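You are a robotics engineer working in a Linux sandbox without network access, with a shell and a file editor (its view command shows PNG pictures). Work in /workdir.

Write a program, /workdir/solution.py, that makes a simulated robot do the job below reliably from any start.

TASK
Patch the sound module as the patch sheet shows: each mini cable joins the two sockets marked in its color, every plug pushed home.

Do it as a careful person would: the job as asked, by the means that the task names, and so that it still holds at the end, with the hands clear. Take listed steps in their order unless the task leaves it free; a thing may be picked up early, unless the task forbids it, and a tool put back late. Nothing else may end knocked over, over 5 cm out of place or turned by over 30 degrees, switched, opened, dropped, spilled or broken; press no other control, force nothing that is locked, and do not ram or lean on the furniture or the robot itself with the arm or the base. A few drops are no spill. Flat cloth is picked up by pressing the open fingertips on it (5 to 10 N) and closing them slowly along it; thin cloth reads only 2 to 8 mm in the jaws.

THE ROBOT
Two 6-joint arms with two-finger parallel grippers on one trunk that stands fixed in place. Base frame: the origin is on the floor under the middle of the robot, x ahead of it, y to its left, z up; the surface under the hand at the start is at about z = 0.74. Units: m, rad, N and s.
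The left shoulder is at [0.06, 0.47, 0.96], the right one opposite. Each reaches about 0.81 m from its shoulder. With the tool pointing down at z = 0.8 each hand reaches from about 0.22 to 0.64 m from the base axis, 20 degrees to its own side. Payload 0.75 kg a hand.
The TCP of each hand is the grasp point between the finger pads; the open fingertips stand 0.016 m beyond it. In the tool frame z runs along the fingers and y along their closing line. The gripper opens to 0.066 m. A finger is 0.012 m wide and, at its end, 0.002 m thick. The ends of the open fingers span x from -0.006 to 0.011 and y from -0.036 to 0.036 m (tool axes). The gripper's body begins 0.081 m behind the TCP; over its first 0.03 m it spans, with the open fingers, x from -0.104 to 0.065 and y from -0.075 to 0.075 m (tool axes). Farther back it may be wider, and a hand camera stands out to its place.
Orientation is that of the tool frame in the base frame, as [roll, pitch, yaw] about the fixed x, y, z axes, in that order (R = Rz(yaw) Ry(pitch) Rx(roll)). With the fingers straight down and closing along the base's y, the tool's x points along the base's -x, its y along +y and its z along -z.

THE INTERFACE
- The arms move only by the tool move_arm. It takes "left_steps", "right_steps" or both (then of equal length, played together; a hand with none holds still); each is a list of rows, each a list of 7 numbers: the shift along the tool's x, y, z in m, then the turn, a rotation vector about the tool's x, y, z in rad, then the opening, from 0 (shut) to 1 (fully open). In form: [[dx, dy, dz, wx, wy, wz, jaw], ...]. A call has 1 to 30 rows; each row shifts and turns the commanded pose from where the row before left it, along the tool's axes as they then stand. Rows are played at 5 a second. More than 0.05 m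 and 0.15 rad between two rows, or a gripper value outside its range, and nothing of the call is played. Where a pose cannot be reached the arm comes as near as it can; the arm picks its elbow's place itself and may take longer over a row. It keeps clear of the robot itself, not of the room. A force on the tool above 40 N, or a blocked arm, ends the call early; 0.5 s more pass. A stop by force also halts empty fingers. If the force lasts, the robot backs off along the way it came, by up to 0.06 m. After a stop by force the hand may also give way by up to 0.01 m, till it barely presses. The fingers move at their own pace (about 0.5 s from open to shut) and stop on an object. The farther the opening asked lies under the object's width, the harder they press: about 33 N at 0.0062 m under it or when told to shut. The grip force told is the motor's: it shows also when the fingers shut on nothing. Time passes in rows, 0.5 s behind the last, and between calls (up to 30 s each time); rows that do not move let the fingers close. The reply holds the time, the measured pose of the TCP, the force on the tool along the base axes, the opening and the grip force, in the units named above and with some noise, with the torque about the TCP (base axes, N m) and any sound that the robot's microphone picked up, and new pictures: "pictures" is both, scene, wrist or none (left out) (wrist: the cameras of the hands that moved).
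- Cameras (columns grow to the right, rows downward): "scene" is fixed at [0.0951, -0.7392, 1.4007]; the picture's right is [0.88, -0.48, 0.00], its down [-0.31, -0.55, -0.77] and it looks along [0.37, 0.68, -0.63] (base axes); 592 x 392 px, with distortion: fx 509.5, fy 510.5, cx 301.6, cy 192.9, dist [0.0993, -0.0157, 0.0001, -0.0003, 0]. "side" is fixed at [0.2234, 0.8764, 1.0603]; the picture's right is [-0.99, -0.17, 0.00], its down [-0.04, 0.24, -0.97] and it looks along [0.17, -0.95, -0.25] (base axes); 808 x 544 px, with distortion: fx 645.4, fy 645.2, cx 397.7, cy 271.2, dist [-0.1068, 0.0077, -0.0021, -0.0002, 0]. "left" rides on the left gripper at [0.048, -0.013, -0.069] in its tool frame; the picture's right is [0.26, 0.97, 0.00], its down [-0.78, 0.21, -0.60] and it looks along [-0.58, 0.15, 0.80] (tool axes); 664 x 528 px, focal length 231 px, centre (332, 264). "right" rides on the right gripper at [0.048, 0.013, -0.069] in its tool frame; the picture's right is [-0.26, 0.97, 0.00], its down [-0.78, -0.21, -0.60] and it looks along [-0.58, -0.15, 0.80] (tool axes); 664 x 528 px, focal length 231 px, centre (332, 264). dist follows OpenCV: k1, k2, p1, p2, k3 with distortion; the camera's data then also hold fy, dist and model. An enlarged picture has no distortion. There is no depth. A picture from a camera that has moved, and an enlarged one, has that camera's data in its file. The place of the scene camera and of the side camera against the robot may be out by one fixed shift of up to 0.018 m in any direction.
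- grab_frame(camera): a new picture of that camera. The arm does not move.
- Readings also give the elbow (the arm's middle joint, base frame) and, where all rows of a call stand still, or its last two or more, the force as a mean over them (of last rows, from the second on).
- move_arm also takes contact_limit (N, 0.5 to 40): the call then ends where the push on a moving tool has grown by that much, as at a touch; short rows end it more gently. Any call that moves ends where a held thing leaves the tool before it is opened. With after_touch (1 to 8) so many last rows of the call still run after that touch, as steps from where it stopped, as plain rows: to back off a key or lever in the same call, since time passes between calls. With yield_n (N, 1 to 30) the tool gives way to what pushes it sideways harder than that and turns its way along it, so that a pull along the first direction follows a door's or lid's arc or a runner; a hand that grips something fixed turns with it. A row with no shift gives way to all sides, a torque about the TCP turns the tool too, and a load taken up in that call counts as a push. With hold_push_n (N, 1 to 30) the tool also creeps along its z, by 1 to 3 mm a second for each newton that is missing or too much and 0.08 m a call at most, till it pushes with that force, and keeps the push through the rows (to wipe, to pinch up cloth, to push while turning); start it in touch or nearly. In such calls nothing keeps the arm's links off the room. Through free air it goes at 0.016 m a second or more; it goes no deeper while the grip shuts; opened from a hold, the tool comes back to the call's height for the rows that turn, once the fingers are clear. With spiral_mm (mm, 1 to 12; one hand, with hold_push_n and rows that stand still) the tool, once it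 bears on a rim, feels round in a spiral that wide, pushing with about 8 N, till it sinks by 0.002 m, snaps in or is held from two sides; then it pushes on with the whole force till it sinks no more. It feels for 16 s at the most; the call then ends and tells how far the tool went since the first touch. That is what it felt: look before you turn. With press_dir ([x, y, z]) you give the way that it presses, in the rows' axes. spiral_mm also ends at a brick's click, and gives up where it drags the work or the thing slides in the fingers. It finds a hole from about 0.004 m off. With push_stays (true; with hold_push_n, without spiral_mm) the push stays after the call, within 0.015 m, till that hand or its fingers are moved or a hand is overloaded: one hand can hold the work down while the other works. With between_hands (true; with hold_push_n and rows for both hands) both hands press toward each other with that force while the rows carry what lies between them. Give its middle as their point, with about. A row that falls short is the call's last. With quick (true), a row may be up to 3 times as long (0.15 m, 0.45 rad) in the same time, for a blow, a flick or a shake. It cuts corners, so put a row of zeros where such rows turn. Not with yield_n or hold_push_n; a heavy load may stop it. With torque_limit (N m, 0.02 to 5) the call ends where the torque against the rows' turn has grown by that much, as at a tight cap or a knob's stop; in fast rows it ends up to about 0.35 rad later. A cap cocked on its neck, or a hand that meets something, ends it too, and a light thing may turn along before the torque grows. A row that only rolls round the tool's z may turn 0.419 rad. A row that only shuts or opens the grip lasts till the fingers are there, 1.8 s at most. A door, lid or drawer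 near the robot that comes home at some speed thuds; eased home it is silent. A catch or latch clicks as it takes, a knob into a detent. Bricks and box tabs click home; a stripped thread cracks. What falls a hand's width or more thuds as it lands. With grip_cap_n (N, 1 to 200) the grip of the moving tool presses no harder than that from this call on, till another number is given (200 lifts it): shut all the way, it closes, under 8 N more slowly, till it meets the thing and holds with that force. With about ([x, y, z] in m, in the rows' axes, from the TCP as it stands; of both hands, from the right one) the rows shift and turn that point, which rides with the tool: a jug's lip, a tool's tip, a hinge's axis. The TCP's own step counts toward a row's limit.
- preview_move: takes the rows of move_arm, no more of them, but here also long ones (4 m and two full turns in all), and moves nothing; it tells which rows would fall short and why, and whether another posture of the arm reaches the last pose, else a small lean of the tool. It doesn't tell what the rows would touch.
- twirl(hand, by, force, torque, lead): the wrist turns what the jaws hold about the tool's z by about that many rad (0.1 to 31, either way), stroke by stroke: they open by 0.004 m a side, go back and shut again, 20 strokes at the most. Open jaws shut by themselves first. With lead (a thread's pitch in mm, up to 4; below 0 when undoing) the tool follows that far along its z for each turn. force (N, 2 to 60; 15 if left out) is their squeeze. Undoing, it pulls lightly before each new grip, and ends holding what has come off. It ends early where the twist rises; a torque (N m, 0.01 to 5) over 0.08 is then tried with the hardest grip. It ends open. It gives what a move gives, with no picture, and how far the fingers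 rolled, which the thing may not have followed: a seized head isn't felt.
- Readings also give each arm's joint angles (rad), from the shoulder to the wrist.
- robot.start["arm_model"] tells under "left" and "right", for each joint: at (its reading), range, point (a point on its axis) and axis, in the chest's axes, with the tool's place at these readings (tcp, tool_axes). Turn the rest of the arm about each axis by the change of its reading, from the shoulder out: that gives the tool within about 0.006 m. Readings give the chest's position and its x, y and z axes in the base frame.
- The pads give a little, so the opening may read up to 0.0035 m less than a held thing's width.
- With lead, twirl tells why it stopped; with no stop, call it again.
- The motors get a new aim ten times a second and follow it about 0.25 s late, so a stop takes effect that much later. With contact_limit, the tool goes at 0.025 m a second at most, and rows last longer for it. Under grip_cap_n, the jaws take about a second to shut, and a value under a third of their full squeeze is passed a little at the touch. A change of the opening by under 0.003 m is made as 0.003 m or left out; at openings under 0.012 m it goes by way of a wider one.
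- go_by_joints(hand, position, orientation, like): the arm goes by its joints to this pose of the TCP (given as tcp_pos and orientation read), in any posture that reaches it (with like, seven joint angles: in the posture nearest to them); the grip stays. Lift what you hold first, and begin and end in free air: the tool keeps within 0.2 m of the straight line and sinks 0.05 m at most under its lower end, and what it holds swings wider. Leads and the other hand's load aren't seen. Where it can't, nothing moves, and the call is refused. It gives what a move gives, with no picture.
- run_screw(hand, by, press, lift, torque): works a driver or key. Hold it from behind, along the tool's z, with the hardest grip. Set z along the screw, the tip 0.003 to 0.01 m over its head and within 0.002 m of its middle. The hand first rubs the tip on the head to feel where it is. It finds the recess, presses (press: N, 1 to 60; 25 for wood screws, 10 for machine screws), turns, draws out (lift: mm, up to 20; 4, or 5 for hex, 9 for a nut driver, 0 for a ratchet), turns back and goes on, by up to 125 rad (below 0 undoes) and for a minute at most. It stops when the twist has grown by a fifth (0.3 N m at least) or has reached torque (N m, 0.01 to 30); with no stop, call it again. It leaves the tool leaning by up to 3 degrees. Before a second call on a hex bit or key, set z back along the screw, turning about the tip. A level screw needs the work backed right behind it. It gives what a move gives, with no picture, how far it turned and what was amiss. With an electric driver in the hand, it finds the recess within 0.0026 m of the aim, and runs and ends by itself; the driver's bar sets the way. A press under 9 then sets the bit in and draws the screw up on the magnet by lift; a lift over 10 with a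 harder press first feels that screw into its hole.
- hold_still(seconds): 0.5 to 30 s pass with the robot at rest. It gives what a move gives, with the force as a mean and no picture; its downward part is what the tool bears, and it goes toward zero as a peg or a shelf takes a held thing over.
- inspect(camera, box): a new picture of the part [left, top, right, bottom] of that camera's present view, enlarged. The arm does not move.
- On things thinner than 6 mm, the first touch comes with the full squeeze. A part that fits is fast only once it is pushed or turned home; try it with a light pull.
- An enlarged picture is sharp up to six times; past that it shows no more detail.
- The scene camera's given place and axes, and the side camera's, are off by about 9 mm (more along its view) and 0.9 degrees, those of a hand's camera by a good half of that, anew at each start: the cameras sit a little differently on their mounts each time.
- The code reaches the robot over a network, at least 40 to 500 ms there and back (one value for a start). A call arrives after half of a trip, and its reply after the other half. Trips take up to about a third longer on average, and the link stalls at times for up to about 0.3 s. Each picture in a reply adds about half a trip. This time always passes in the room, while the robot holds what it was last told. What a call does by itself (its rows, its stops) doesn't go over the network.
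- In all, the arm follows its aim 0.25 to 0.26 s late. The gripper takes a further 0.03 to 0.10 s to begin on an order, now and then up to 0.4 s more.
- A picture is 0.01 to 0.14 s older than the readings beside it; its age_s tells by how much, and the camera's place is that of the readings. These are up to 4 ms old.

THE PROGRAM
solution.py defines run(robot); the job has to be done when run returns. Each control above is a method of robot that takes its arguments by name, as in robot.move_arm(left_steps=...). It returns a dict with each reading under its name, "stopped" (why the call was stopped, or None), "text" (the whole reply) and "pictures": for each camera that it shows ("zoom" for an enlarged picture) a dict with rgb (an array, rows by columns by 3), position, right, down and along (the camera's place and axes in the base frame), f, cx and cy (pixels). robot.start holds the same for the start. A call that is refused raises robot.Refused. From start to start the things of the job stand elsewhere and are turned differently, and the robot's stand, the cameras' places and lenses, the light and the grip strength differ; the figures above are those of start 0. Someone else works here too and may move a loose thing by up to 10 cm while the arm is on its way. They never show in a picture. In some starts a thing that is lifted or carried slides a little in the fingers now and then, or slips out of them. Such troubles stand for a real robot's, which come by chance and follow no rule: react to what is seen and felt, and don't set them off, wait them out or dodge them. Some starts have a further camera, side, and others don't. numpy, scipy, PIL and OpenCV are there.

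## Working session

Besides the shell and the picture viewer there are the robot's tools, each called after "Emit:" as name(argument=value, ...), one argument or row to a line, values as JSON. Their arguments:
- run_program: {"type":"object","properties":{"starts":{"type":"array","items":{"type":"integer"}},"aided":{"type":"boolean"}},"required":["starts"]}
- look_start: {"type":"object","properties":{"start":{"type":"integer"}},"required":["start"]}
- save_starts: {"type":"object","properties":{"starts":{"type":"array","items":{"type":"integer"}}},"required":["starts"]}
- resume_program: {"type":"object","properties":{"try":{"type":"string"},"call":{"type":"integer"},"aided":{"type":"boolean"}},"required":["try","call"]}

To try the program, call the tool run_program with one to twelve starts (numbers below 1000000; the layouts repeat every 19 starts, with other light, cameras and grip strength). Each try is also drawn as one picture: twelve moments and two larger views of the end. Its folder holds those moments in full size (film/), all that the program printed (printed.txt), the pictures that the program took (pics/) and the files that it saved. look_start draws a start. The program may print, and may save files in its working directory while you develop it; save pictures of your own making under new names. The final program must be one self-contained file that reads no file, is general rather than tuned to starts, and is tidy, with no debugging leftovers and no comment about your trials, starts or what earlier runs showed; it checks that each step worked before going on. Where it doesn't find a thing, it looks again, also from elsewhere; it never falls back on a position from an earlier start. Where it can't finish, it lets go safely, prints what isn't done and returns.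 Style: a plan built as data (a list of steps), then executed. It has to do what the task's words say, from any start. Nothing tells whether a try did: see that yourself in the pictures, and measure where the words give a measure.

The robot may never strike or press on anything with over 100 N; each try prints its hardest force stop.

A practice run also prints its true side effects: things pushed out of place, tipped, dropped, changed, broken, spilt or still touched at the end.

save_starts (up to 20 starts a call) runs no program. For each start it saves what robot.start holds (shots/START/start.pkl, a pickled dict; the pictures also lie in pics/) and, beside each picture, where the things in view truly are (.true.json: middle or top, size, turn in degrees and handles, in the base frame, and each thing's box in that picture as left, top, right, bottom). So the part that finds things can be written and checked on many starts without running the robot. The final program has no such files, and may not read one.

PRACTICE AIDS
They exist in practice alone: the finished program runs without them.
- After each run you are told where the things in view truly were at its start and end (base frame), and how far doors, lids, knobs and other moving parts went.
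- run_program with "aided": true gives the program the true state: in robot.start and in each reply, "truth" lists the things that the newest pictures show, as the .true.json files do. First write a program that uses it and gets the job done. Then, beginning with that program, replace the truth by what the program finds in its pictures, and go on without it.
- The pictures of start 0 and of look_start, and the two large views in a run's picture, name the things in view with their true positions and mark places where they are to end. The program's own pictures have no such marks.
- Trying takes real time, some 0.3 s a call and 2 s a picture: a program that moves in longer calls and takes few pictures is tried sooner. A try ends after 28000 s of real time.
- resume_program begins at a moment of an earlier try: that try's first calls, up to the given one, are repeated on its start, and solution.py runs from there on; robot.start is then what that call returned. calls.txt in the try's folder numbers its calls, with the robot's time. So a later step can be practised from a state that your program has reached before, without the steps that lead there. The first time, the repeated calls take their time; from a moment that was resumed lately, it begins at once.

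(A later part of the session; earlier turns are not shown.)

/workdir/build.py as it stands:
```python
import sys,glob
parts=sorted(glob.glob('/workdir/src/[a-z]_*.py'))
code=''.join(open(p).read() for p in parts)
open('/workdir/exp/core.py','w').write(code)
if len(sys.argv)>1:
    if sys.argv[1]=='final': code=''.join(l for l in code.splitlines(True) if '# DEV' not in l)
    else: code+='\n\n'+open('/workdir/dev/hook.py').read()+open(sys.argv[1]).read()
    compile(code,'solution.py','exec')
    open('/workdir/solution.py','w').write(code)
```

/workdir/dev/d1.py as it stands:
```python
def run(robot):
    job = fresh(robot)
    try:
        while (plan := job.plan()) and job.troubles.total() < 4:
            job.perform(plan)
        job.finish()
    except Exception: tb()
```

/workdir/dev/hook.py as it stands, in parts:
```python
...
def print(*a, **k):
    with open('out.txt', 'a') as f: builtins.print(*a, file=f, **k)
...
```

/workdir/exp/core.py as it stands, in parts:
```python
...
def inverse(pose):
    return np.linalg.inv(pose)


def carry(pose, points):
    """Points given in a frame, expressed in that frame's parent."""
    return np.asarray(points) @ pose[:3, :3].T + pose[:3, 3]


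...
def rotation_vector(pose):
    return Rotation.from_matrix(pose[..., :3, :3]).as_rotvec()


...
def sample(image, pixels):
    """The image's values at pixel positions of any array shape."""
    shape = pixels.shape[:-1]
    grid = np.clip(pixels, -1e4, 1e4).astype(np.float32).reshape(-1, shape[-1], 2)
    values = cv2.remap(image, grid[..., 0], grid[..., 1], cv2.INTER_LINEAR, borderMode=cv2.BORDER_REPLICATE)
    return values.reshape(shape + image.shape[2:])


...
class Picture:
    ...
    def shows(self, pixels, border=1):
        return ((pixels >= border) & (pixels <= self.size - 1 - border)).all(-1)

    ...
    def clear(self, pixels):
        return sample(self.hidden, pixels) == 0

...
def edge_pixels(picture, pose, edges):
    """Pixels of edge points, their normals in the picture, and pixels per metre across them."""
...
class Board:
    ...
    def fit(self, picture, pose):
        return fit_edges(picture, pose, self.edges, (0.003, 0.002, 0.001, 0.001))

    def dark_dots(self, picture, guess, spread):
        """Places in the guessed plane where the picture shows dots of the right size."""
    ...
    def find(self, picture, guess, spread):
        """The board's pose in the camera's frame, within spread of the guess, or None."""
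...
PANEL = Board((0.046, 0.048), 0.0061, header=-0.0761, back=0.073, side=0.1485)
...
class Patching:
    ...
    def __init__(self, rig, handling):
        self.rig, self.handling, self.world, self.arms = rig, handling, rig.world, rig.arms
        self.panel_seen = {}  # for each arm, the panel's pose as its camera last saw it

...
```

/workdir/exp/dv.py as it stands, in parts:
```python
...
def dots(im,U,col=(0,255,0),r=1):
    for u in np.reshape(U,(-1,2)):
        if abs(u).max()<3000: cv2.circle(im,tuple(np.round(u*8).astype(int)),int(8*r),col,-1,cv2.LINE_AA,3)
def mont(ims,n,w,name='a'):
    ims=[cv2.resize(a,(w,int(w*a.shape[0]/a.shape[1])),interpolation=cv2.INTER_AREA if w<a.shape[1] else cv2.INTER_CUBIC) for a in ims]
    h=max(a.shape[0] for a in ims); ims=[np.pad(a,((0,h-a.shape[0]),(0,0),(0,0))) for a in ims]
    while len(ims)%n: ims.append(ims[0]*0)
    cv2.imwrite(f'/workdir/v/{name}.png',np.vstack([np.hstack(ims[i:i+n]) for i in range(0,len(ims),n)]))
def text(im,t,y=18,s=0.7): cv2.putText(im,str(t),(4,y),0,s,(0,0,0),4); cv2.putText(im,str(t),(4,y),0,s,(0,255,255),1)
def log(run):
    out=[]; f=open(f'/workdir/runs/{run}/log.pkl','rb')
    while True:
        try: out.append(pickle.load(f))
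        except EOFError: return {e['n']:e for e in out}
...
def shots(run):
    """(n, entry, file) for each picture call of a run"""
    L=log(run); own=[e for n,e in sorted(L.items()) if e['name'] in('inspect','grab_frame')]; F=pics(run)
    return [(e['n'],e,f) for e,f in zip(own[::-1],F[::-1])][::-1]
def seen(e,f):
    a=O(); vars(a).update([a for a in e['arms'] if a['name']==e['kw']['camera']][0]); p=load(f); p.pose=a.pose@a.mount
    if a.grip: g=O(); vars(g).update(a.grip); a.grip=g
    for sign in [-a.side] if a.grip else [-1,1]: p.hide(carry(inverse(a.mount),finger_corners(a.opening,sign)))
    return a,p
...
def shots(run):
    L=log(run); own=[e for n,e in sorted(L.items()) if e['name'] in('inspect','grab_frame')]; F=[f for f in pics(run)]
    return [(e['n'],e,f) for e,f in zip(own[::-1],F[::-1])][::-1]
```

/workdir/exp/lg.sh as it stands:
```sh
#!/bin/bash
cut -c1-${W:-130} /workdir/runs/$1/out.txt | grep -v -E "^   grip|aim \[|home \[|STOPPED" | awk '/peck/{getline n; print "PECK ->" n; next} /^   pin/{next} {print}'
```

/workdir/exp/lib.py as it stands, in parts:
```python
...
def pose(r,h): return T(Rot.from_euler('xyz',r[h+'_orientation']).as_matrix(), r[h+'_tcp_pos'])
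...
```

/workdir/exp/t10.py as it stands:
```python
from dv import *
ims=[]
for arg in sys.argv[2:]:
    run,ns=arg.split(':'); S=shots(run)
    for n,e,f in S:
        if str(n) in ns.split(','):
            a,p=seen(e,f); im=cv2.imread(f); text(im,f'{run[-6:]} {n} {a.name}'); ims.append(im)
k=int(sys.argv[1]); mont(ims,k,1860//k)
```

```bash
cd /workdir && for s in 2 3; do echo == $s; exp/lg.sh 026_start$s | grep -v approach; done
```

```text
== 2
[8 t=9 cpu=3] pick green
   pick [3.28, inf, 0.67, inf] left [0.289 0.28  0.74 ] 48.0 0.028
   touch 0.2 0.7559 [-10.2   6.9  26.7]
   shut 0.0095 [ 2.5 -1.4 -2.8]
[23 t=33 cpu=3] take_hanging right
   shut 0.0091 [-2.7 -3.6  0.6]
[40 t=59 cpu=4] take_hanging left
   stretched [0.008 0.001 0.233] 0.0106 [-0.1 -1.1  5.3] [-0.8 -3.5 -3.5]
   shut 0.0072 [-0.6  0.4  1.8]
[54 t=82 cpu=5] hover
   hover 3.68 0.019
[55 t=89 cpu=5] enter ('left', (1, 1), 48)
   panel [ 8.4  1.1 -0.1] 287 0.79
    try [-0.3  0.4  0. ]
PECK ->   pin [ 0.5 -0.5 -4.1] [-1.1 -1.7] 261 0.69 [-1.9  2.6  6.6]
[64 t=98 cpu=6] enter ('right', (1, 2), 48)
   panel [ 6.3 -4.3 -6.9] 268 0.8
    try [-0.5 -0.2  0. ]
PECK ->   pin [-7.6  8.5  1.2] [-3.4 -3. ] 130 0.76 [-5.   9.2 13.8]
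    try [-0.4 -0.3  0. ]
PECK ->   pin [-2.9  2.5  7.8] [-2.7 -2.2] 107 0.67 [-4.9 13.4 15.4]
    try [-1.5 -0.9  0. ]
PECK ->   pin [-6.2  3.   2.1] [-1.9 -2.8] 113 0.64 [-6.7 14.  17.1]
    try [ 0.7  0.4 -0. ]
PECK ->   pin [-7.1  5.2 -0.1] [-0.9 -2.2] 115 0.64 [-5.7  9.6 18. ]
    try [-2.6 -1.5  0. ]
PECK ->   pin [-10.1   3.1  -0.3] [-1.3 -2.8] 124 0.67 [-4.1 12.3 16.7]
    try [ 1.7  1.  -0. ]
PECK ->   pin [-0.5  4.2  4.7] [ 0.1 -0. ] 107 0.69 [-4.8 11.7 13.7]
    try [-0.4 -0.2  0. ]
PECK ->   pin [-7.6  5.   1.1] [-2.1 -0.7] 117 0.65 [-3.3 11.4 15.5]
green: the green plug has shifted in the right hand
[145 t=181 cpu=11] recover green
[148 t=184 cpu=12] draw_out ('left', (1, 1), 48)
green: the green plug does not come out
[152 t=191 cpu=12] recover green
[154 t=194 cpu=12] recover green
[156 t=196 cpu=12] recover green
[158 t=199 cpu=12] hover
   hover 3.37 0.026
[159 t=201 cpu=12] draw_out ('left', (1, 1), 48)
   panel [-5.8 19.4 -1.3] 289 0.84
   not seen 0.025
   not seen 0.06
   not seen 0.11
green: the green plug is not where it was expected
[166 t=209 cpu=12] recover green
[170 t=212 cpu=12] take_hanging left
   not seen 0.07
   not seen 0.06
   not seen 0.11
   not seen 0.07
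   not seen 0.06
   not seen 0.11
green: the green plug is not where it was expected
[185 t=240 cpu=14] recover green
[186 t=240 cpu=14] recover green
[187 t=240 cpu=14] recover green
[188 t=240 cpu=14] finish
[188 t=240 cpu=14] lay_down
   HEARD 190 heard: thud, thud
Not done: the green cable is not patched.
Not done: the yellow cable is not patched.
Not done: the red cable is not patched.
Not done: the purple cable is not patched.
Not done: the blue cable is not patched.
Not done: the orange cable is not patched.
== 3
[8 t=8 cpu=3] pick green
   pick [4.44, inf, 7.43, inf] left [0.473 0.265 0.736] 90.0 0.028
   not seen 0.025
   touch 0.5 0.7558 [-19.5  13.   19.7]
   shut 0.0093 [ 5.9 -2.1 -3. ]
[27 t=30 cpu=4] take_hanging right
   not seen 0.07
   not seen 0.06
   shut 0.0086 [-1.7 -4.7  0.5]
[43 t=48 cpu=5] take_hanging left
   stretched [ 0.003 -0.004  0.236] 0.0104 [-3.   2.5  4. ] [ 0.3  1.1 -4.8]
   shut 0.0096 [ 1.9 -2.4 -0.5]
[59 t=69 cpu=5] hover
   hover 3.63 0.025
[60 t=75 cpu=5] enter ('left', (1, 1), 48)
   panel [-21.6  -0.9 -11.5] 311 0.81
    try [-0.3  0.4  0. ]
PECK ->   pin [ 1.  -0.9 -4.2] [-0.9  0.3] 234 0.7 [-1.3  2.   5.2]
[69 t=81 cpu=6] enter ('right', (1, 2), 48)
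   panel [-12.1  10.7  -4. ] 278 0.89
    try [-0.5 -0.2  0. ]
PECK ->   pin [0.5 1.8 0.1] [-2.5 -0.2] 137 0.71 [-4.5 -6.4  6.2]
      eased
[80 t=89 cpu=7] push_home ('left', (1, 1), 48)
   HEARD 82 heard: snap
   push 30 True [-8.5  7.1  6.4]
[84 t=94 cpu=7] push_home ('right', (1, 2), 48)
   HEARD 86 heard: snap
   push 30 True [-3.7 -5.3  5.7]
[88 t=99 cpu=8] pick yellow
   pick [0.36, inf, 0.36, inf] left [0.339 0.411 0.745] 48.0 0.028
   touch 4.0 0.7557 [-8.1  2.8 10.6]
   shut 0.0093 [ 4.8 -0.1 -4.1]
[101 t=117 cpu=8] take_hanging right
   shut 0.0078 [-3.4 -4.  -1. ]
[113 t=133 cpu=9] take_hanging left
   stretched [ 0.007 -0.001  0.238] 0.0103 [ 0.2 -1.2  2.5] [-2.6 -3.3 -4.8]
   shut 0.008 [-2.8  3.3 -0.1]
[127 t=152 cpu=10] hover
   hover 2.16 0.113
[128 t=158 cpu=10] enter ('left', (1, 0), 48)
   panel [-27.6 -10.2  -7.8] 220 0.58
yellow: the yellow plug has shifted in the left hand
[131 t=159 cpu=10] recover yellow
[135 t=161 cpu=10] take_hanging left
   stretched [ 0.008 -0.006  0.246] 0.0081 [0.8 0.1 1.8] [-0.6  0.6 -1.2]
   shut 0.0097 [-4.1  4.3 -0.9]
[149 t=182 cpu=11] hover
   hover 3.02 0.117
[150 t=188 cpu=11] enter ('left', (1, 0), 48)
   panel [-26.8  -5.9 -11.2] 283 0.7
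    try [-0.2  0.4  0. ]
PECK ->   pin [ 0.7 -1.8  0.5] [-2.4  1.4] 227 0.54 [-5.3  3.9  9.6]
      eased
    try [-0.2  0.4  0. ]
PECK ->   pin [ 1.5 -0.3  0.5] [-2.7  3.8] 209 0.5 [-5.9  2.7  9.7]
      eased
    try [-0.9  1.6  0. ]
PECK ->   pin [-0.7  3.2 -0.4] [-5.7 12.4] 211 0.51 [-4.8  2.7  8.7]
      eased
[185 t=213 cpu=14] enter ('right', (1, 3), 48)
   panel [-9.2 11.4 -1. ] 355 0.86
    try [-0.5 -0.1  0. ]
PECK ->   pin [-1.6 -0.5 -2.5] [-1.3 -1.1] 155 0.7 [-1.  -2.6  4.1]
      eased
[196 t=221 cpu=15] push_home ('left', (1, 0), 48)
   push 30 False [-1.5 -2.2  2.4]
   push 37 False [-9.3  8.8 12.3]
yellow: the yellow plug did not go home
[203 t=228 cpu=16] recover yellow
[205 t=231 cpu=16] hover
   hover 1.55 0.106
[206 t=232 cpu=16] push_home ('left', (1, 0), 48)
   panel [-26.5  -4.6 -11.6] 253 0.61
   not seen 0.025
   not seen 0.06
   not seen 0.11
yellow: the yellow plug is not where it was expected
[213 t=238 cpu=17] recover yellow
[215 t=240 cpu=17] draw_out ('right', (1, 3), 48)
[218 t=242 cpu=17] take_hanging left
   not seen 0.045
yellow: the left hand cannot go straight there
[225 t=256 cpu=17] recover yellow
[229 t=259 cpu=17] finish
[229 t=259 cpu=17] lay_down
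Not done: the yellow cable is not patched.
Not done: the red cable is not patched.
Not done: the purple cable is not patched.
Not done: the blue cable is not patched.
Not done: the orange cable is not patched.
```

```bash
cd /workdir/exp && sed -n '/^\[150/,/^\[206/p' ../runs/026_start3/out.txt | cut -c1-110 | grep -v "aim \[" | tail -52; python3 - <<'E'
from dv import *
print([n for n,e,f in shots('026_start3') if 160<n<225])
print([n for n,e,f in shots('026_start2') if 144<n<190])
E
```

```text
   grip 0.97 [ -0.7  -0.  -31.5] [58.3 -8.7]
   pin [ 3.6 -1.2 11.4] [-1.1  2.4] 235 0.56 [-0.1  0.2 -2.3]
      peck [ 0.1 23.3 -5.4 -4.5 -0.9 -4.5] [-0.1 32.5  5.4  8.5 -4.1  0.5]
   grip 0.97 [ -0.5  -1.3 -31.7] [58.4 -7.8]
   pin [ 1.5 -0.3  0.5] [-2.7  3.8] 209 0.5 [-5.9  2.7  9.7]
      eased
   grip 0.97 [ -0.3  -1.4 -31.4] [64.3 -9.6]
   pin [ 2.9 -2.9  0.1] [-2.8  4.1] 211 0.5 [-4.6  0.2 14.1]
    try [-0.9  1.6  0. ]
   grip 0.88 [ -0.2  -2.  -31.6] [63.1 -9.1]
   pin [ 7.7 -3.  14.1] [-2.1  5.6] 228 0.55 [ 0.9 -0.1 -3.5]
   grip 0.94 [ -0.3  -1.5 -31.5] [ 65.9 -10.4]
   pin [1.8 2.1 8. ] [-3.7  9.9] 221 0.52 [ 2.3  0.1 -4. ]
   grip 1.0 [ -0.3  -1.2 -31.4] [64.2 -9.4]
   pin [ 1.8  0.2 12.2] [-3.9 10.7] 249 0.59 [ 1.7 -2.  -3.6]
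   grip 0.97 [ -0.3  -1.4 -31.6] [ 66.6 -11. ]
   pin [ 2.5  0.9 12.2] [-4.3 11.4] 239 0.57 [ 3.8 -0.7 -2.1]
      peck [ 1.3 23.4  0.2 -9.8 -0.3  7.2] [-1.3 33.9 -0.2  5.8 -4.7 -3.2]
   grip 0.97 [ -0.2  -1.8 -31.4] [66.2 -9.5]
   pin [-0.7  3.2 -0.4] [-5.7 12.4] 211 0.51 [-4.8  2.7  8.7]
      eased
   grip 0.97 [  0.1  -2.2 -31. ] [72.3 -9.2]
   pin [-0.1 -1.2 -3.1] [-5.4 12.2] 210 0.51 [-6.9  2.4 11.1]
[185 t=213 cpu=14] enter ('right', (1, 3), 48)
   panel [-9.2 11.4 -1. ] 355 0.86
   grip 0.94 [  2.3   4.5 -33.4] [50.4  0.7]
   pin [ 0.3  3.  36.6] [-1.5 -0.3] 137 0.77 [-4.5 -5.4  0.9]
   grip 1.0 [  2.5   5.4 -33.2] [52.5  1.1]
   pin [-0.8  0.7  8.4] [-0.1  0.2] 161 0.75 [0.1 1.8 1.3]
    try [-0.5 -0.1  0. ]
   grip 1.0 [  2.5   5.3 -33.2] [52.6  1.1]
   pin [0.7 2.  8.5] [0.7 0.4] 147 0.71 [-3.1 -3.4  2.1]
      peck [ -1.1  19.6  -1.8 -10.6  -4.2   9.3] [ 1.1 28.2  1.8  8.3  1.2 -7.5]
   grip 1.0 [  2.6   5.9 -33. ] [53.4  1.4]
   pin [-1.6 -0.5 -2.5] [-1.3 -1.1] 155 0.7 [-1.  -2.6  4.1]
      eased
   grip 0.97 [  2.9   7.  -32.9] [56.1 -1.2]
   pin [ 0.5  0.9 -4.4] [-0.8 -0.8] 154 0.71 [-7.1 -5.3  8.2]
[196 t=221 cpu=15] push_home ('left', (1, 0), 48)
   grip 1.0 [  0.1  -2.1 -30.8] [ 75.4 -10.1]
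   pin [ 0.4 -1.7 -3.5] [-5.3 13.4] 216 0.52 [-3.9  1.3  7.8]
   push 30 False [-1.5 -2.2  2.4]
   grip 1.0 [ -2.3   3.4 -24. ] [ 84.6 -10.5]
   pin [  2.   -4.2 -12.1] [-5.3 16.8] 182 0.44 [-1.5 -2.2  2.4]
   push 37 False [-9.3  8.8 12.3]
   grip 0.96 [ -2.2   3.1 -23.5] [80.4 -2.9]
   pin [  1.3  -3.  -11.7] [-6.3 18.8] 185 0.45 [-9.3  8.8 12.3]
yellow: the yellow plug did not go home
[203 t=228 cpu=16] recover yellow
[205 t=231 cpu=16] hover
   hover 1.55 0.106
[206 t=232 cpu=16] push_home ('left', (1, 0), 48)
[161, 163, 165, 167, 169, 171, 173, 175, 177, 179, 181, 183, 185, 186, 188, 190, 192, 194, 196, 197, 199, 201, 207, 208, 210, 212, 218, 221, 223]
[145, 148, 160, 161, 163, 165, 170, 173, 175, 177, 180, 182, 184]
```

```bash
cd /workdir/exp && python3 t10.py 4 026_start3:163,171,185,199,201,207,208,192 026_start1:390,392,394,399
```

```text
(no output)
```

View /workdir/v/a.png

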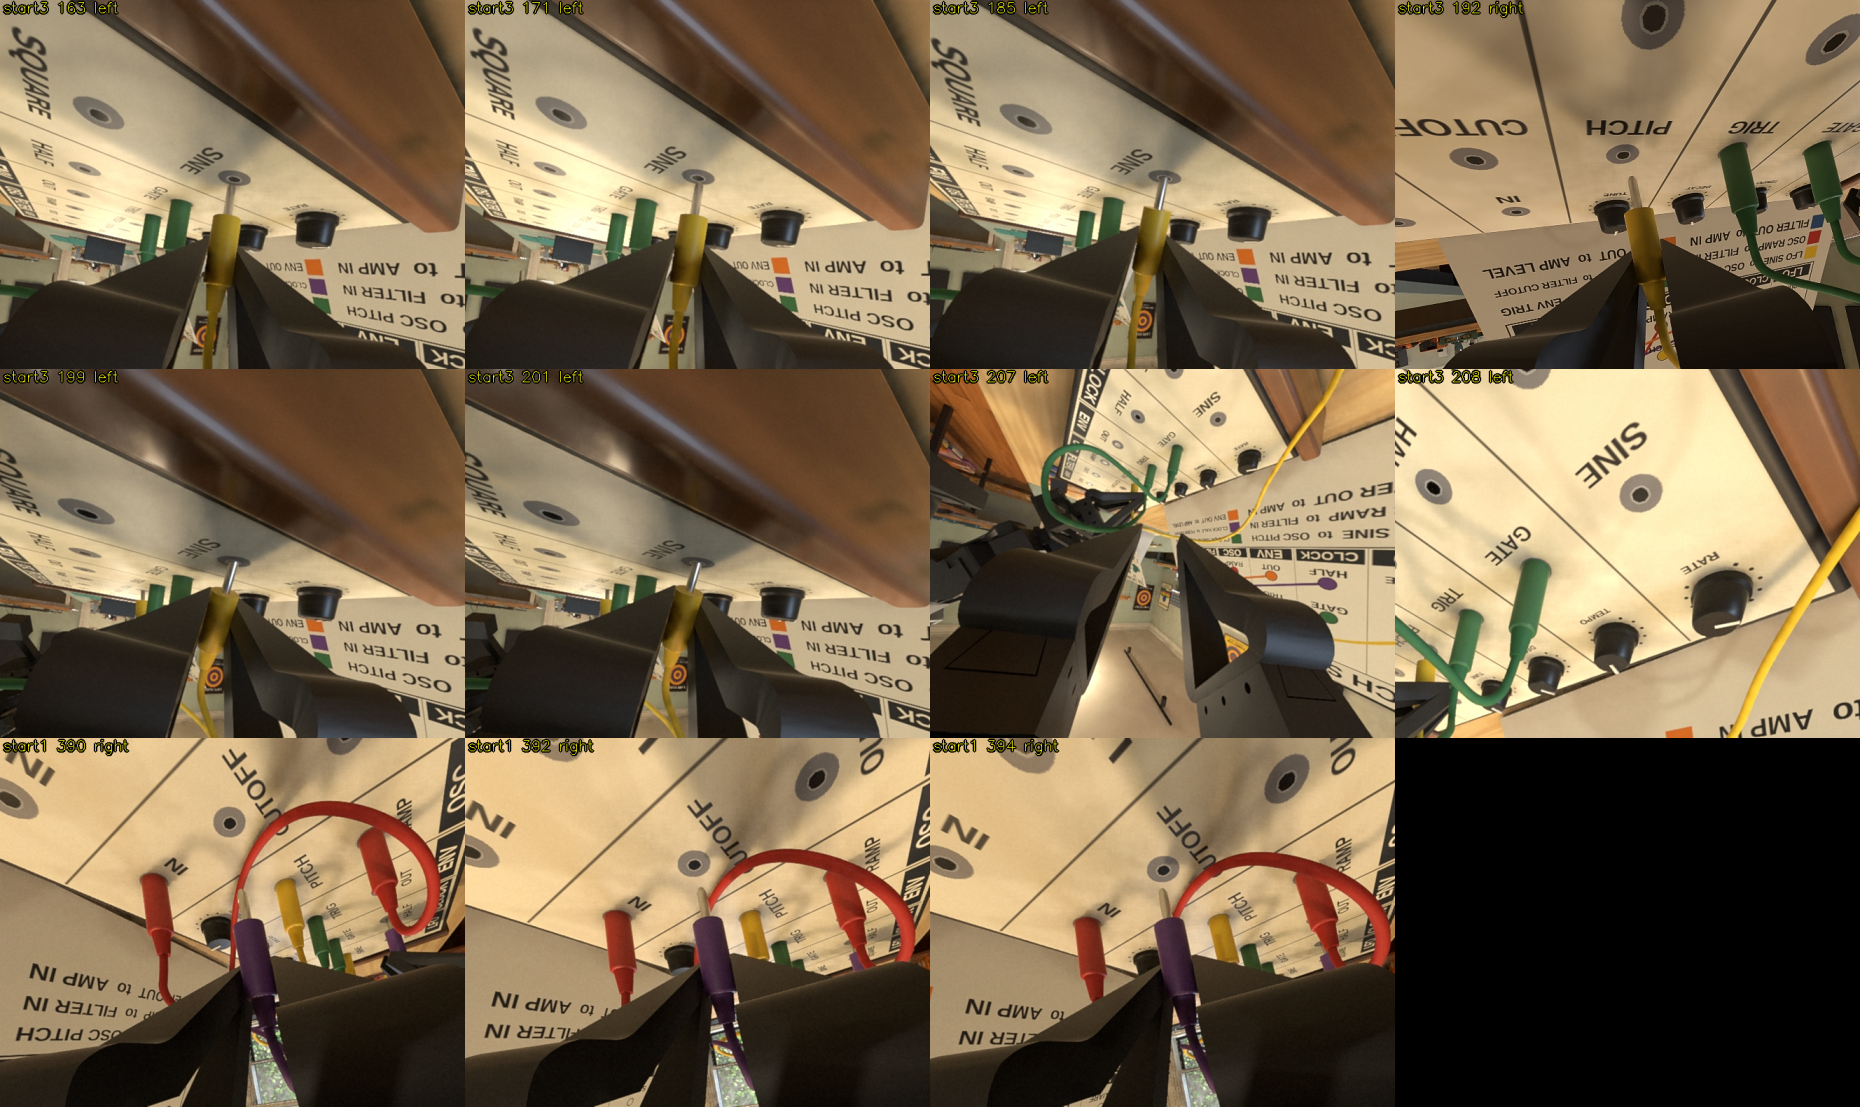

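```bash
cd /workdir && ls runs/026_start1 runs/026_start1/film; cd exp; python3 t10.py 3 026_start1:271,272,278,293,361,388 026_start0:347,348,322
```

```text
runs/026_start1:
calls.txt
film
film.png
log.pkl
out.txt
pics
printed.txt
solution.py
start.pkl

runs/026_start1/film:
00_0s.png
01_25s.png
02_51s.png
03_77s.png
04_100s.png
05_130s.png
06_153s.png
07_197s.png
08_246s.png
09_309s.png
10_389s.png
11_482s.png
```

View /workdir/v/a.png

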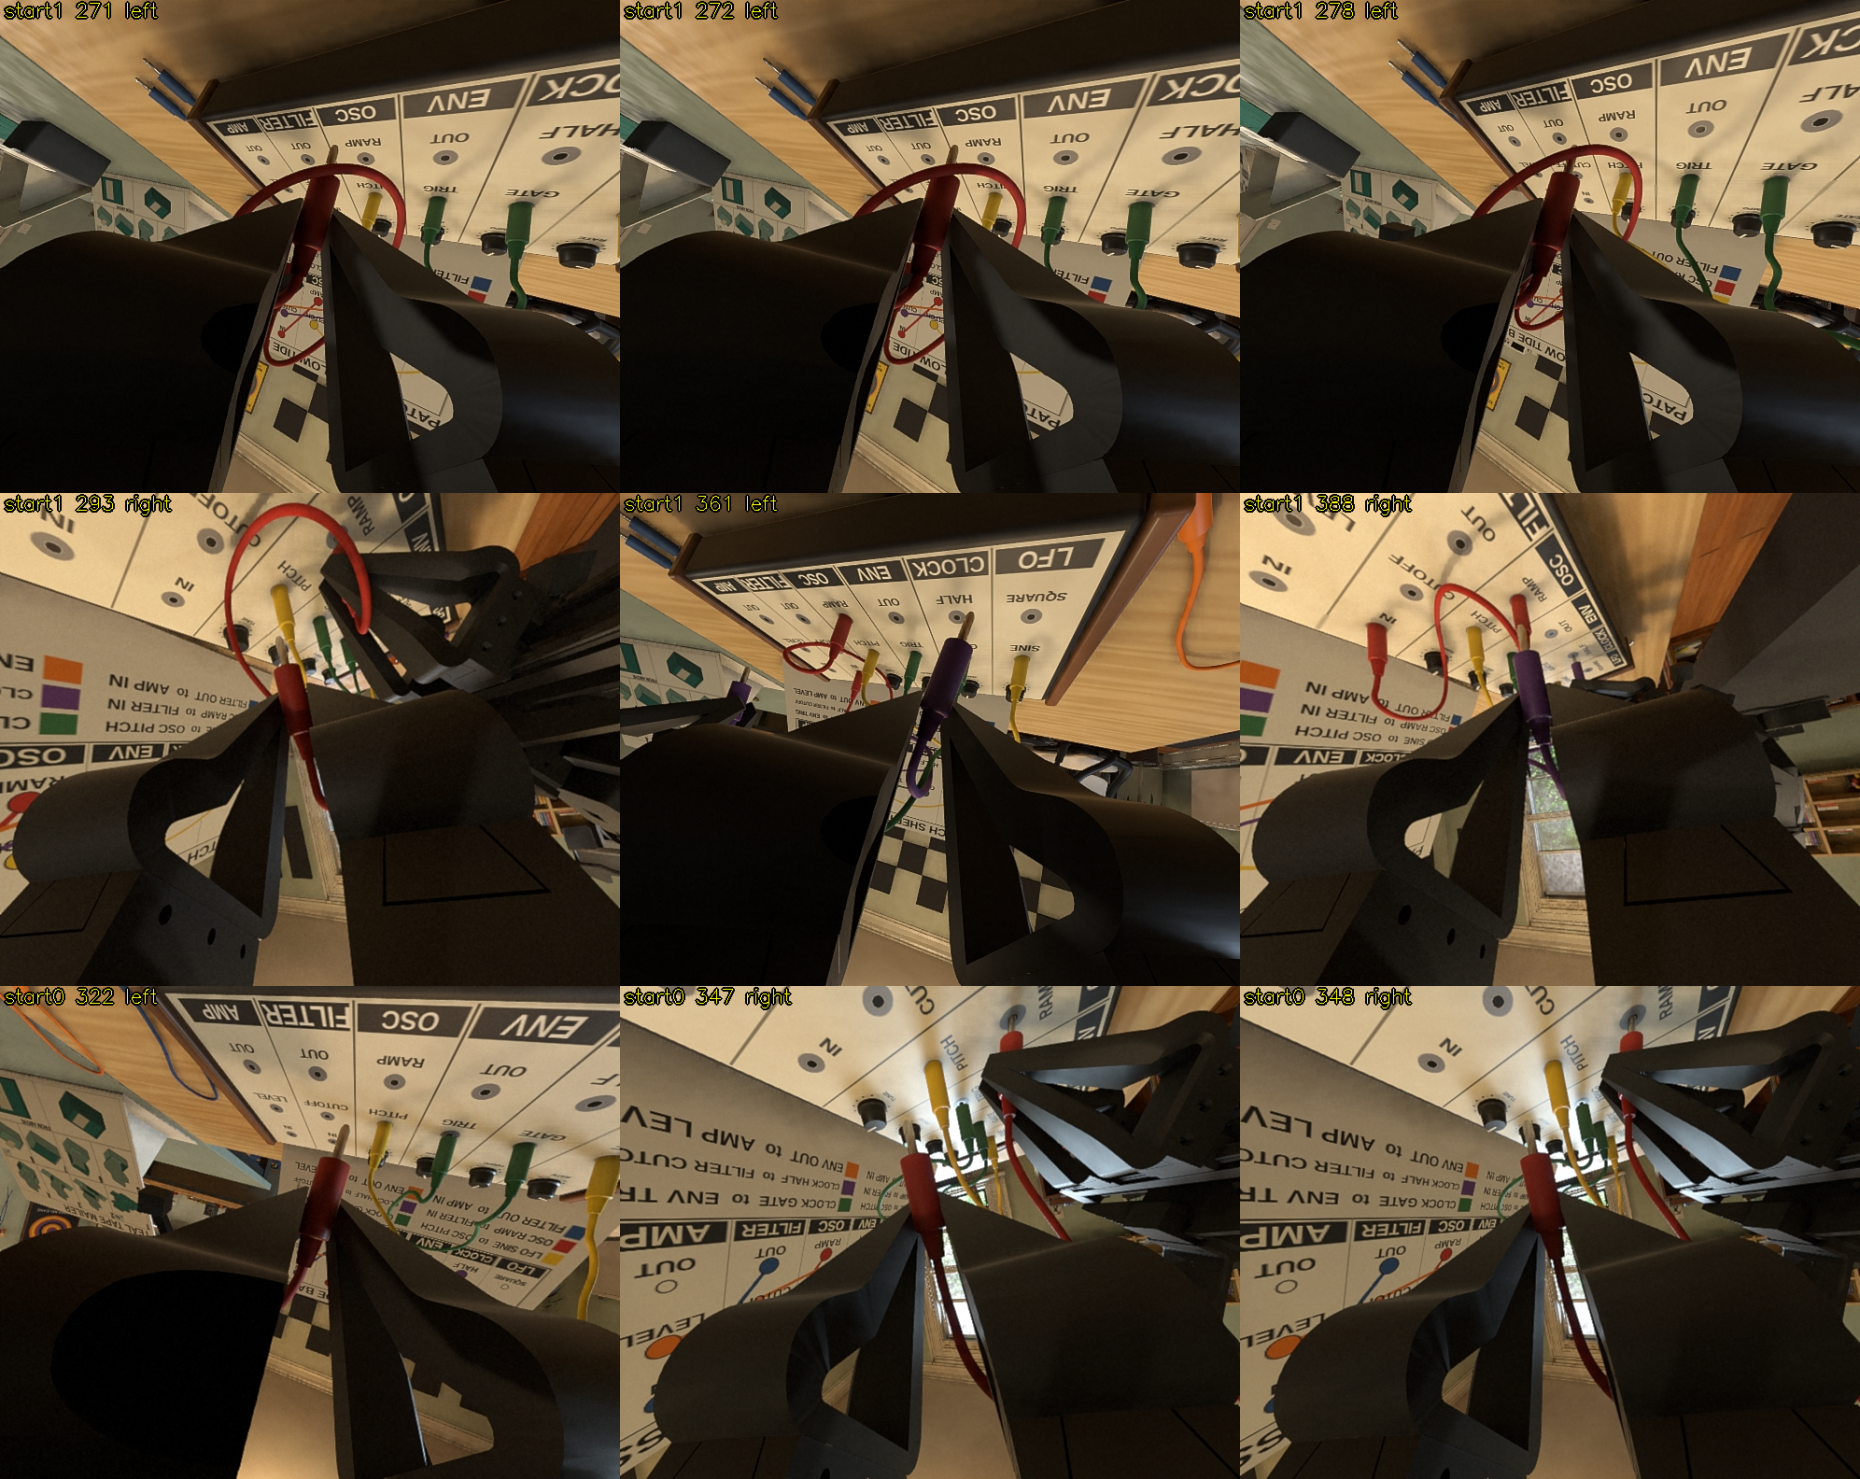

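```bash
cd /workdir && python3 build.py dev/d1.py >/dev/null; cd exp && python3 - <<'E'
from dv import *
L=log('026_start1')
for n in range(407,417):
    e=L[n]; kw=e['kw']; print(n,e['name'],{k:(np.sum(v,0).round(3) if 'steps' in k else v) for k,v in kw.items()}, [(a['name'],a['joints'].round(2),a['lead'].round(3), bool(a['grip'])) for a in e['arms']][0], e['text'][:90].replace('\n',' '))
L=log('026_start0')
for n in range(129,134):
    e=L[n]; kw=e['kw']; print(n,e['name'],{k:(np.sum(v,0).round(3) if 'steps' in k else v) for k,v in kw.items()}, [(a['name'],a['joints'].round(2),a['lead'].round(3), bool(a['grip'])) for a in e['arms']][1], e['text'][:90].replace('\n',' '))
for run,ns in (('026_start1',(271,272,278)),('026_start0',(347,348))):
  for n,e,f in shots(run):
    if n in ns:
        a,p=seen(e,f); g=inverse(p.pose)@e['world']['panel']
        for sp in (0.02,0.05,0.15):
            s=PANEL.find(p,g,sp); b=PANEL.last; print(n,sp,s is not None,b[1],round(b[2],2),((p.pose@b[0]-e['world']['panel'])[:3,3]*1e3).round(1),len(PANEL.dark_dots(p,g,sp)), np.degrees(rotation_vector(inverse(e['world']['panel'])@p.pose@b[0])).round(1))
E
```

```text
407 inspect {'camera': 'left', 'box': [106, 0, 625, 412]} ('left', array([-1.33,  0.73,  1.66,  1.74,  0.72, -2.34]), array([ 0.002,  0.034, -0.01 ,  0.018,  0.005, -0.02 ]), True) 1.28 times; it has an f, cx and cy of its own
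408 move_arm {'left_steps': array([ 0.   ,  0.   , -0.   , -0.   ,  0.   , -0.   ,  0.364])} ('left', array([-1.33,  0.73,  1.66,  1.74,  0.72, -2.34]), array([ 0.002,  0.034, -0.01 ,  0.018,  0.005, -0.02 ]), False) time: 469.9 left_tcp_pos: [0.3171, -0.0462, 0.8107] left_orientation: [-3.058, 1.046, 2.74
409 move_arm {'left_steps': array([ 0.001,  0.003, -0.087, -0.004,  0.02 ,  0.005,  1.818])} ('left', array([-1.34,  0.76,  1.67,  1.73,  0.72, -2.34]), array([ 0.003,  0.003, -0.015,  0.025,  0.011, -0.02 ]), False) time: 471.1 left_tcp_pos: [0.2837, -0.0199, 0.8106] left_orientation: [-3.11, 0.99, 2.711]
410 move_arm {'left_steps': array([ 0.   , -0.   ,  0.   , -0.   , -0.   ,  0.   ,  0.365]), 'grip_cap_n': 200} ('left', array([-1.39,  0.68,  1.79,  1.65,  0.73, -2.33]), array([-0.003, -0.021,  0.009, -0.004,  0.005,  0.003]), False) time: 471.9 left_tcp_pos: [0.2834, -0.0196, 0.8106] left_orientation: [-3.11, 0.988, 2.71]
411 move_arm {'left_steps': array([-0.016,  0.001, -0.061,  0.001,  0.004,  0.002,  1.461])} ('left', array([-1.39,  0.68,  1.8 ,  1.65,  0.73, -2.33]), array([-0.003, -0.02 ,  0.007, -0.003,  0.007,  0.001]), False) time: 472.7 left_tcp_pos: [0.2827, -0.0188, 0.8106] left_orientation: [-3.112, 0.988, 2.71
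412 move_arm {'left_steps': array([ 0.   , -0.   , -0.   ,  0.   , -0.   ,  0.   ,  0.365]), 'grip_cap_n': 200} ('left', array([-1.39,  0.68,  1.8 ,  1.65,  0.73, -2.33]), array([-0.003, -0.021,  0.009, -0.004,  0.005,  0.004]), False) time: 473.6 left_tcp_pos: [0.2826, -0.0186, 0.8106] left_orientation: [-3.112, 0.988, 2.71
413 move_arm {'left_steps': array([-0.016,  0.001, -0.061, -0.   ,  0.002,  0.   ,  1.461])} ('left', array([-1.39,  0.68,  1.8 ,  1.65,  0.73, -2.33]), array([-0.003, -0.021,  0.008, -0.004,  0.005,  0.005]), False) time: 474.4 left_tcp_pos: [0.2826, -0.0184, 0.8106] left_orientation: [-3.112, 0.988, 2.71
414 move_arm {'left_steps': array([ 0.   ,  0.   ,  0.   , -0.   , -0.   ,  0.   ,  0.365]), 'grip_cap_n': 200} ('left', array([-1.39,  0.68,  1.8 ,  1.65,  0.73, -2.33]), array([-0.003, -0.021,  0.009, -0.004,  0.005,  0.004]), False) time: 475.2 left_tcp_pos: [0.2825, -0.0183, 0.8106] left_orientation: [-3.114, 0.988, 2.71
415 move_arm {'left_steps': array([-0.016,  0.   , -0.061, -0.002,  0.002,  0.   ,  1.461])} ('left', array([-1.4 ,  0.68,  1.8 ,  1.65,  0.74, -2.33]), array([-0.002, -0.022,  0.01 , -0.001,  0.003,  0.002]), False) time: 476.0 left_tcp_pos: [0.2825, -0.0181, 0.8105] left_orientation: [-3.114, 0.988, 2.71
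416 move_arm {'right_steps': array([ 0.   ,  0.   ,  0.   , -0.   , -0.   ,  0.   ,  0.364])} ('left', array([-1.4 ,  0.68,  1.8 ,  1.65,  0.74, -2.33]), array([-0.003, -0.021,  0.009, -0.004,  0.005,  0.004]), False) time: 477.1 left_tcp_pos: [0.2825, -0.0179, 0.8105] left_orientation: [-3.112, 0.986, 2.71
129 move_arm {'right_steps': array([ 0.02 ,  0.011,  0.009,  0.023,  0.019, -0.01 ,  2.   ])} ('right', array([ 1.07,  0.34,  1.56, -0.93,  0.58,  1.48]), array([ 0.003, -0.02 ,  0.007, -0.004, -0.005,  0.002]), False) time: 151.7 left_tcp_pos: [0.4289, 0.0251, 1.2919] left_orientation: [1.77, -0.024, 0.868]
130 move_arm {'left_steps': array([ 0.,  0., -0., -0., -0.,  0.,  0.]), 'grip_cap_n': 200} ('right', array([ 1.11,  0.36,  1.55, -0.97,  0.61,  1.52]), array([ 0.003,  0.02 , -0.009, -0.002,  0.005,  0.002]), False) time: 152.6 left_tcp_pos: [0.4289, 0.025, 1.2918] left_orientation: [1.77, -0.024, 0.868] 
131 inspect {'camera': 'left', 'box': [240, 137, 444, 300]} ('right', array([ 1.11,  0.36,  1.55, -0.97,  0.61,  1.52]), array([ 0.003,  0.02 , -0.009, -0.002,  0.005,  0.002]), False) 3.24 times; it has an f, cx and cy of its ownTraceback (most recent call last):
  File "<stdin>", line 7, in <module>
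KeyError: 132
```

```bash
cd /workdir/exp && python3 - <<'E'
from dv import *
L=log('026_start1')
for n in (385,403,404,406,409,411):
    e=L[n]; print(n,e['name']); t=e['text']; print('\n'.join(l for l in t.split('\n') if not l.startswith(('right','chest')))[:900])
    if 'left_steps' in e['kw']: print(np.array(e['kw']['left_steps']).round(4))
for run,ns in (('026_start1',(271,272,278)),('026_start0',(347,348))):
  for n,e,f in shots(run):
    if n in ns:
        a,p=seen(e,f); g=inverse(p.pose)@e['world']['panel']
        for sp in (0.02,0.05,0.15):
            s=PANEL.find(p,g,sp); b=PANEL.last; print(n,sp,s is not None,b[1],round(b[2],2),((p.pose@b[0]-e['world']['panel'])[:3,3]*1e3).round(1),len(PANEL.dark_dots(p,g,sp)), np.degrees(rotation_vector(inverse(e['world']['panel'])@p.pose@b[0])).round(1))
E
sed -n 130,134p ../runs/026_start0/calls.txt
```

```text
385 inspect
1.26 times; it has an f, cx and cy of its own
403 inspect
1.29 times; it has an f, cx and cy of its own
404 move_arm
time: 467.4
left_tcp_pos: [0.3198, -0.0519, 0.8316]
left_orientation: [-3.007, 1.075, 2.791]
left_wrist_force: [1.3, 2.5, 26.5]
left_moment: [0.02, -0.03, -0.03]
left_opening: 0.0092
left_finger_force: 33.2
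left_joint angles: [1.333, 0.728, 0.0, 1.66, -1.738, 0.721, 2.34]
left_elbow: [0.1172, 0.2329, 1.1441]
left hand out of reach, approached as far as the arm can: row 3 (row 3: the arm would meet the robot's body; short by 0.015 m and 0.035 rad)
left joints allow a turn about the tool's z of: [1.396, -0.698]
[[ 0.0108  0.0016  0.0052 -0.0054  0.0072 -0.0012  0.    ]
 [ 0.0239  0.0066  0.0066 -0.0155  0.0386  0.0092  0.    ]
 [ 0.025   0.0077  0.0065 -0.0186  0.0437  0.0101  0.    ]
 [ 0.     -0.     -0.     -0.      0.     -0.      0.    ]
 [ 0.     -0.     -0.     -0.      0.     -0.      0.    ]
 [-0.0289 -0.0089 -0.0086  0.0229 -0.0547 -0.0127  0.    ]
 [-0.0294 -0.0084 -0.0081  0.0218 -0.0553 -0.0134  0.    ]]
406 move_arm
time: 468.5
left_tcp_pos: [0.3199, -0.0519, 0.8315]
left_orientation: [-3.006, 1.075, 2.794]
left_wrist_force: [1.8, 1.1, 25.9]
left_moment: [0.02, 0.01, -0.01]
left_opening: 0.0092
left_finger_force: 33.1
left_joint angles: [1.333, 0.728, 0.0, 1.66, -1.738, 0.721, 2.342]
left_elbow: [0.1172, 0.2329, 1.1441]
left hand out of reach, approached as far as the arm can: row 1 (row 1: the arm would meet the robot's body; short by 0.017 m and 0.035 rad)
left joints allow a turn about the tool's z of: [1.396, -0.698]
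[[ 0.0153  0.0035  0.004  -0.0107  0.0305  0.0016  0.    ]
 [ 0.0274  0.0083  0.0068 -0.0194  0.0476  0.0114  0.    ]
 [ 0.0297  0.0099  0.0074 -0.0233  0.0538  0.0124  0.    ]
 [ 0.     -0.     -0.     -0.     -0.     -0.      0.    ]
 [ 0.     -0.     -0.     -0.     -0.     -0.      0.    ]
 [-0.0356 -0.0114 -0.011   0.0289 -0.0673 -0.0156  0.    ]
 [-0.0364 -0.0106 -0.0103  0.0271 -0.0683 -0.0167  0.    ]]
409 move_arm
time: 471.1
left_tcp_pos: [0.2837, -0.0199, 0.8106]
left_orientation: [-3.11, 0.99, 2.711]
left_wrist_force: [0.9, -4.4, 6.7]
left_moment: [0.09, 0.0, -0.15]
left_opening: 0.0241
left_finger_force: 0.1
left_joint angles: [1.393, 0.681, 0.0, 1.792, -1.651, 0.733, 2.328]
left_elbow: [0.1021, 0.239, 1.1559]
left hand out of reach, approached as far as the arm can: row 3 (row 3: the arm would meet the robot's body; short by 0.009 m and 0.0 rad)
left joints allow a turn about the tool's z of: [0.175, 0.0]
[[ 0.0003  0.0021 -0.0173 -0.004   0.0184 -0.0036  0.3636]
 [ 0.0002  0.0002 -0.0174 -0.      0.0004  0.      0.3636]
 [ 0.0002  0.0002 -0.0174 -0.      0.0004  0.      0.3636]
 [ 0.0002  0.0002 -0.0174 -0.0001  0.0005  0.0016  0.3636]
 [ 0.0002  0.0002 -0.0174 -0.0001  0.0005  0.0065  0.3636]]
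411 move_arm
time: 472.7
left_tcp_pos: [0.2827, -0.0188, 0.8106]
left_orientation: [-3.112, 0.988, 2.71]
left_wrist_force: [0.4, -4.2, 7.1]
left_moment: [0.11, 0.0, -0.11]
left_opening: 0.0241
left_finger_force: 0.1
left_joint angles: [1.395, 0.679, 0.0, 1.796, -1.649, 0.733, 2.328]
left_elbow: [0.1009, 0.239, 1.1561]
left hand out of reach, approached as far as the arm can: row 1 (row 1: the arm would meet the robot's body; short by 0.014 m and 0.0 rad)
left joints allow a turn about the tool's z of: [0.175, 0.0]
[[-0.0037  0.0003 -0.0153  0.0008  0.0024  0.002   0.3652]
 [-0.004   0.0001 -0.0152 -0.0001  0.0004  0.      0.3652]
 [-0.004   0.0001 -0.0152 -0.0001  0.0005  0.      0.3652]
 [-0.004   0.0001 -0.0152 -0.0001  0.0005  0.      0.3652]]
271 0.02 True 242 0.66 [  9.3 -10.8  13.9] 27 [ 1.2 -5.4 -3.8]
271 0.05 False 115 0.26 [   2.7 -103.5    5.8] 36 [ 2.7 -5.  -2.6]
271 0.15 False 103 0.24 [ 10.9 -59.    5. ] 40 [ 1.1  3.6 -4.2]
272 0.02 False 102 0.28 [  8.9 -10.7   5.3] 31 [ 1.2  4.2 -4. ]
272 0.05 False 74 0.21 [ 0.4 -9.2  7.6] 37 [-1.2 -3.2 -8.8]
272 0.15 False 92 0.21 [  23.1 -120.1  -46.1] 37 [ -4.2   3.  -16.5]
278 0.02 True 274 0.75 [11.6 -9.2 13.2] 28 [ 1.2 -5.8 -3.6]
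278 0.05 True 275 0.75 [11.7 -9.2 13.1] 40 [ 1.1 -5.8 -3.6]
278 0.15 True 275 0.75 [11.8 -9.3 13.1] 40 [ 1.1 -5.8 -3.7]
347 0.02 False 67 0.21 [-7.4 15.9  5.1] 28 [-0.8  0.1 -1.6]
347 0.05 False 73 0.23 [-5.  17.9  3.1] 29 [ 0.5  0.2 -0.9]
347 0.15 True 112 0.48 [ -4.3 -32.5   5.8] 40 [2.9 1.3 1.6]
348 0.02 False 45 0.13 [ 30.3  51.3 -25.9] 26 [ 1.4  1.  -7. ]
348 0.05 False 74 0.23 [-4.6 18.3  2.8] 27 [ 0.4  0.1 -1.1]
348 0.15 False 75 0.24 [-4.8 18.1  3. ] 39 [ 0.4  0.2 -1. ]
130 152.6 s move_arm
131 152.7 s inspect
132 153.8 s move_arm
133 153.9 s inspect
134 154.9 s move_arm
```

```bash
cd /workdir/exp && python3 - <<'E'
from dv import *
import re,collections
kinds=collections.Counter()
for d in sorted(glob.glob('/workdir/runs/02[3-7]_start*')):
    run=d.split('/')[-1]
    try: L=log(run)
    except Exception as x: continue
    ts=0
    for n,e in L.items():
        for l in e['text'].split('\n'):
            if e['name']=='move_arm' and not re.match(r'(left|right)_|chest|time|(left|right) joints allow',l):
                k=re.sub(r'[-\d.]+','#',l)[:150]; kinds[k]+=1
                if 'reach' in l: print(run,n,round(e['t']-ts,1),len(list(e['kw'].values())[0]),l[:200])
        ts=e['t']
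for k,v in kinds.most_common(): print(v,k)
E
```

```text
025_start1 221 1.6 7 left hand out of reach, approached as far as the arm can: row 3 (row 3: the arm would meet the robot's body; short by 0.02 m and 0.035 rad)
026_start1 404 1.8 7 left hand out of reach, approached as far as the arm can: row 3 (row 3: the arm would meet the robot's body; short by 0.015 m and 0.035 rad)
026_start1 406 1.1 7 left hand out of reach, approached as far as the arm can: row 1 (row 1: the arm would meet the robot's body; short by 0.017 m and 0.035 rad)
026_start1 409 1.2 5 left hand out of reach, approached as far as the arm can: row 3 (row 3: the arm would meet the robot's body; short by 0.009 m and 0.0 rad)
026_start1 411 0.8 4 left hand out of reach, approached as far as the arm can: row 1 (row 1: the arm would meet the robot's body; short by 0.014 m and 0.0 rad)
026_start1 413 0.8 4 left hand out of reach, approached as far as the arm can: row 1 (row 1: the arm would meet the robot's body; short by 0.015 m and 0.0 rad)
026_start1 415 0.8 4 left hand out of reach, approached as far as the arm can: row 1 (row 1: the arm would meet the robot's body; short by 0.015 m and 0.0 rad)
172 stops so far: #, the hardest at # N
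92 stops so far: #
24 heard: snap
13 stopped in row # (left hand): the force on the tool changed by as much as was asked; the commanded pose now lies on the row's line, as far along as th
10 stopped in row # (left hand): the force on the tool passed its limit at # N (the readings are from after the stop); the commanded pose is now the meas
7 left hand out of reach, approached as far as the arm can: row # (row #: the arm would meet the robot's body; short by # m and # rad)
5 stopped in row # (right hand): the arm was blocked; the commanded pose is now the measured one
3 heard: thud
3 heard: thud, thud
3 stopped in row # (right hand): the held thing left the tool; the commanded pose is now the measured one
1 heard: pop
1 stopped in row # (left hand): the held thing left the tool; the commanded pose is now the measured one
1 stopped in row # (right hand): the force on the tool passed its limit at # N (the readings are from after the stop); the commanded pose is now the mea
```

```bash
cd /workdir
cd exp && cat > t20.py <<'E'
from dv import *
ims=[]
for arg in sys.argv[2:]:
    run,ns=arg.split(':'); L=log(run)
    for n,e,f in shots(run):
        if str(n) in ns.split(','):
            a,p=seen(e,f); im=cv2.imread(f)
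            g=inverse(p.pose)@L[min(k for k in L if k>n)]['panel_seen'][a.name]
            pose,h,r=PANEL.fit(p,g)
            s,ac,sc=edge_pixels(p,pose,PANEL.edges); ok=p.shows(s,4)&p.clear(s)&(carry(pose,PANEL.edges[:,:3])[:,2]>.02)
            rise=(sample(p.level,s+ac)-sample(p.level,s-ac))/sample(p.level,s+ac)
            dots(im,s[ok&(rise>.08)],(0,255,0),1.5); dots(im,s[ok&(rise<=.08)],(0,0,255),1.5)
            text(im,f'{run[-6:]} {n} {a.name} {h} {r:.2f}'); ims.append(im)
k=int(sys.argv[1]); mont(ims,k,1860//k)
E
python3 t20.py 3 026_start1:293,302,390,401,385,210 026_start3:171,199 026_start0:65
```

```text
(no output)
```

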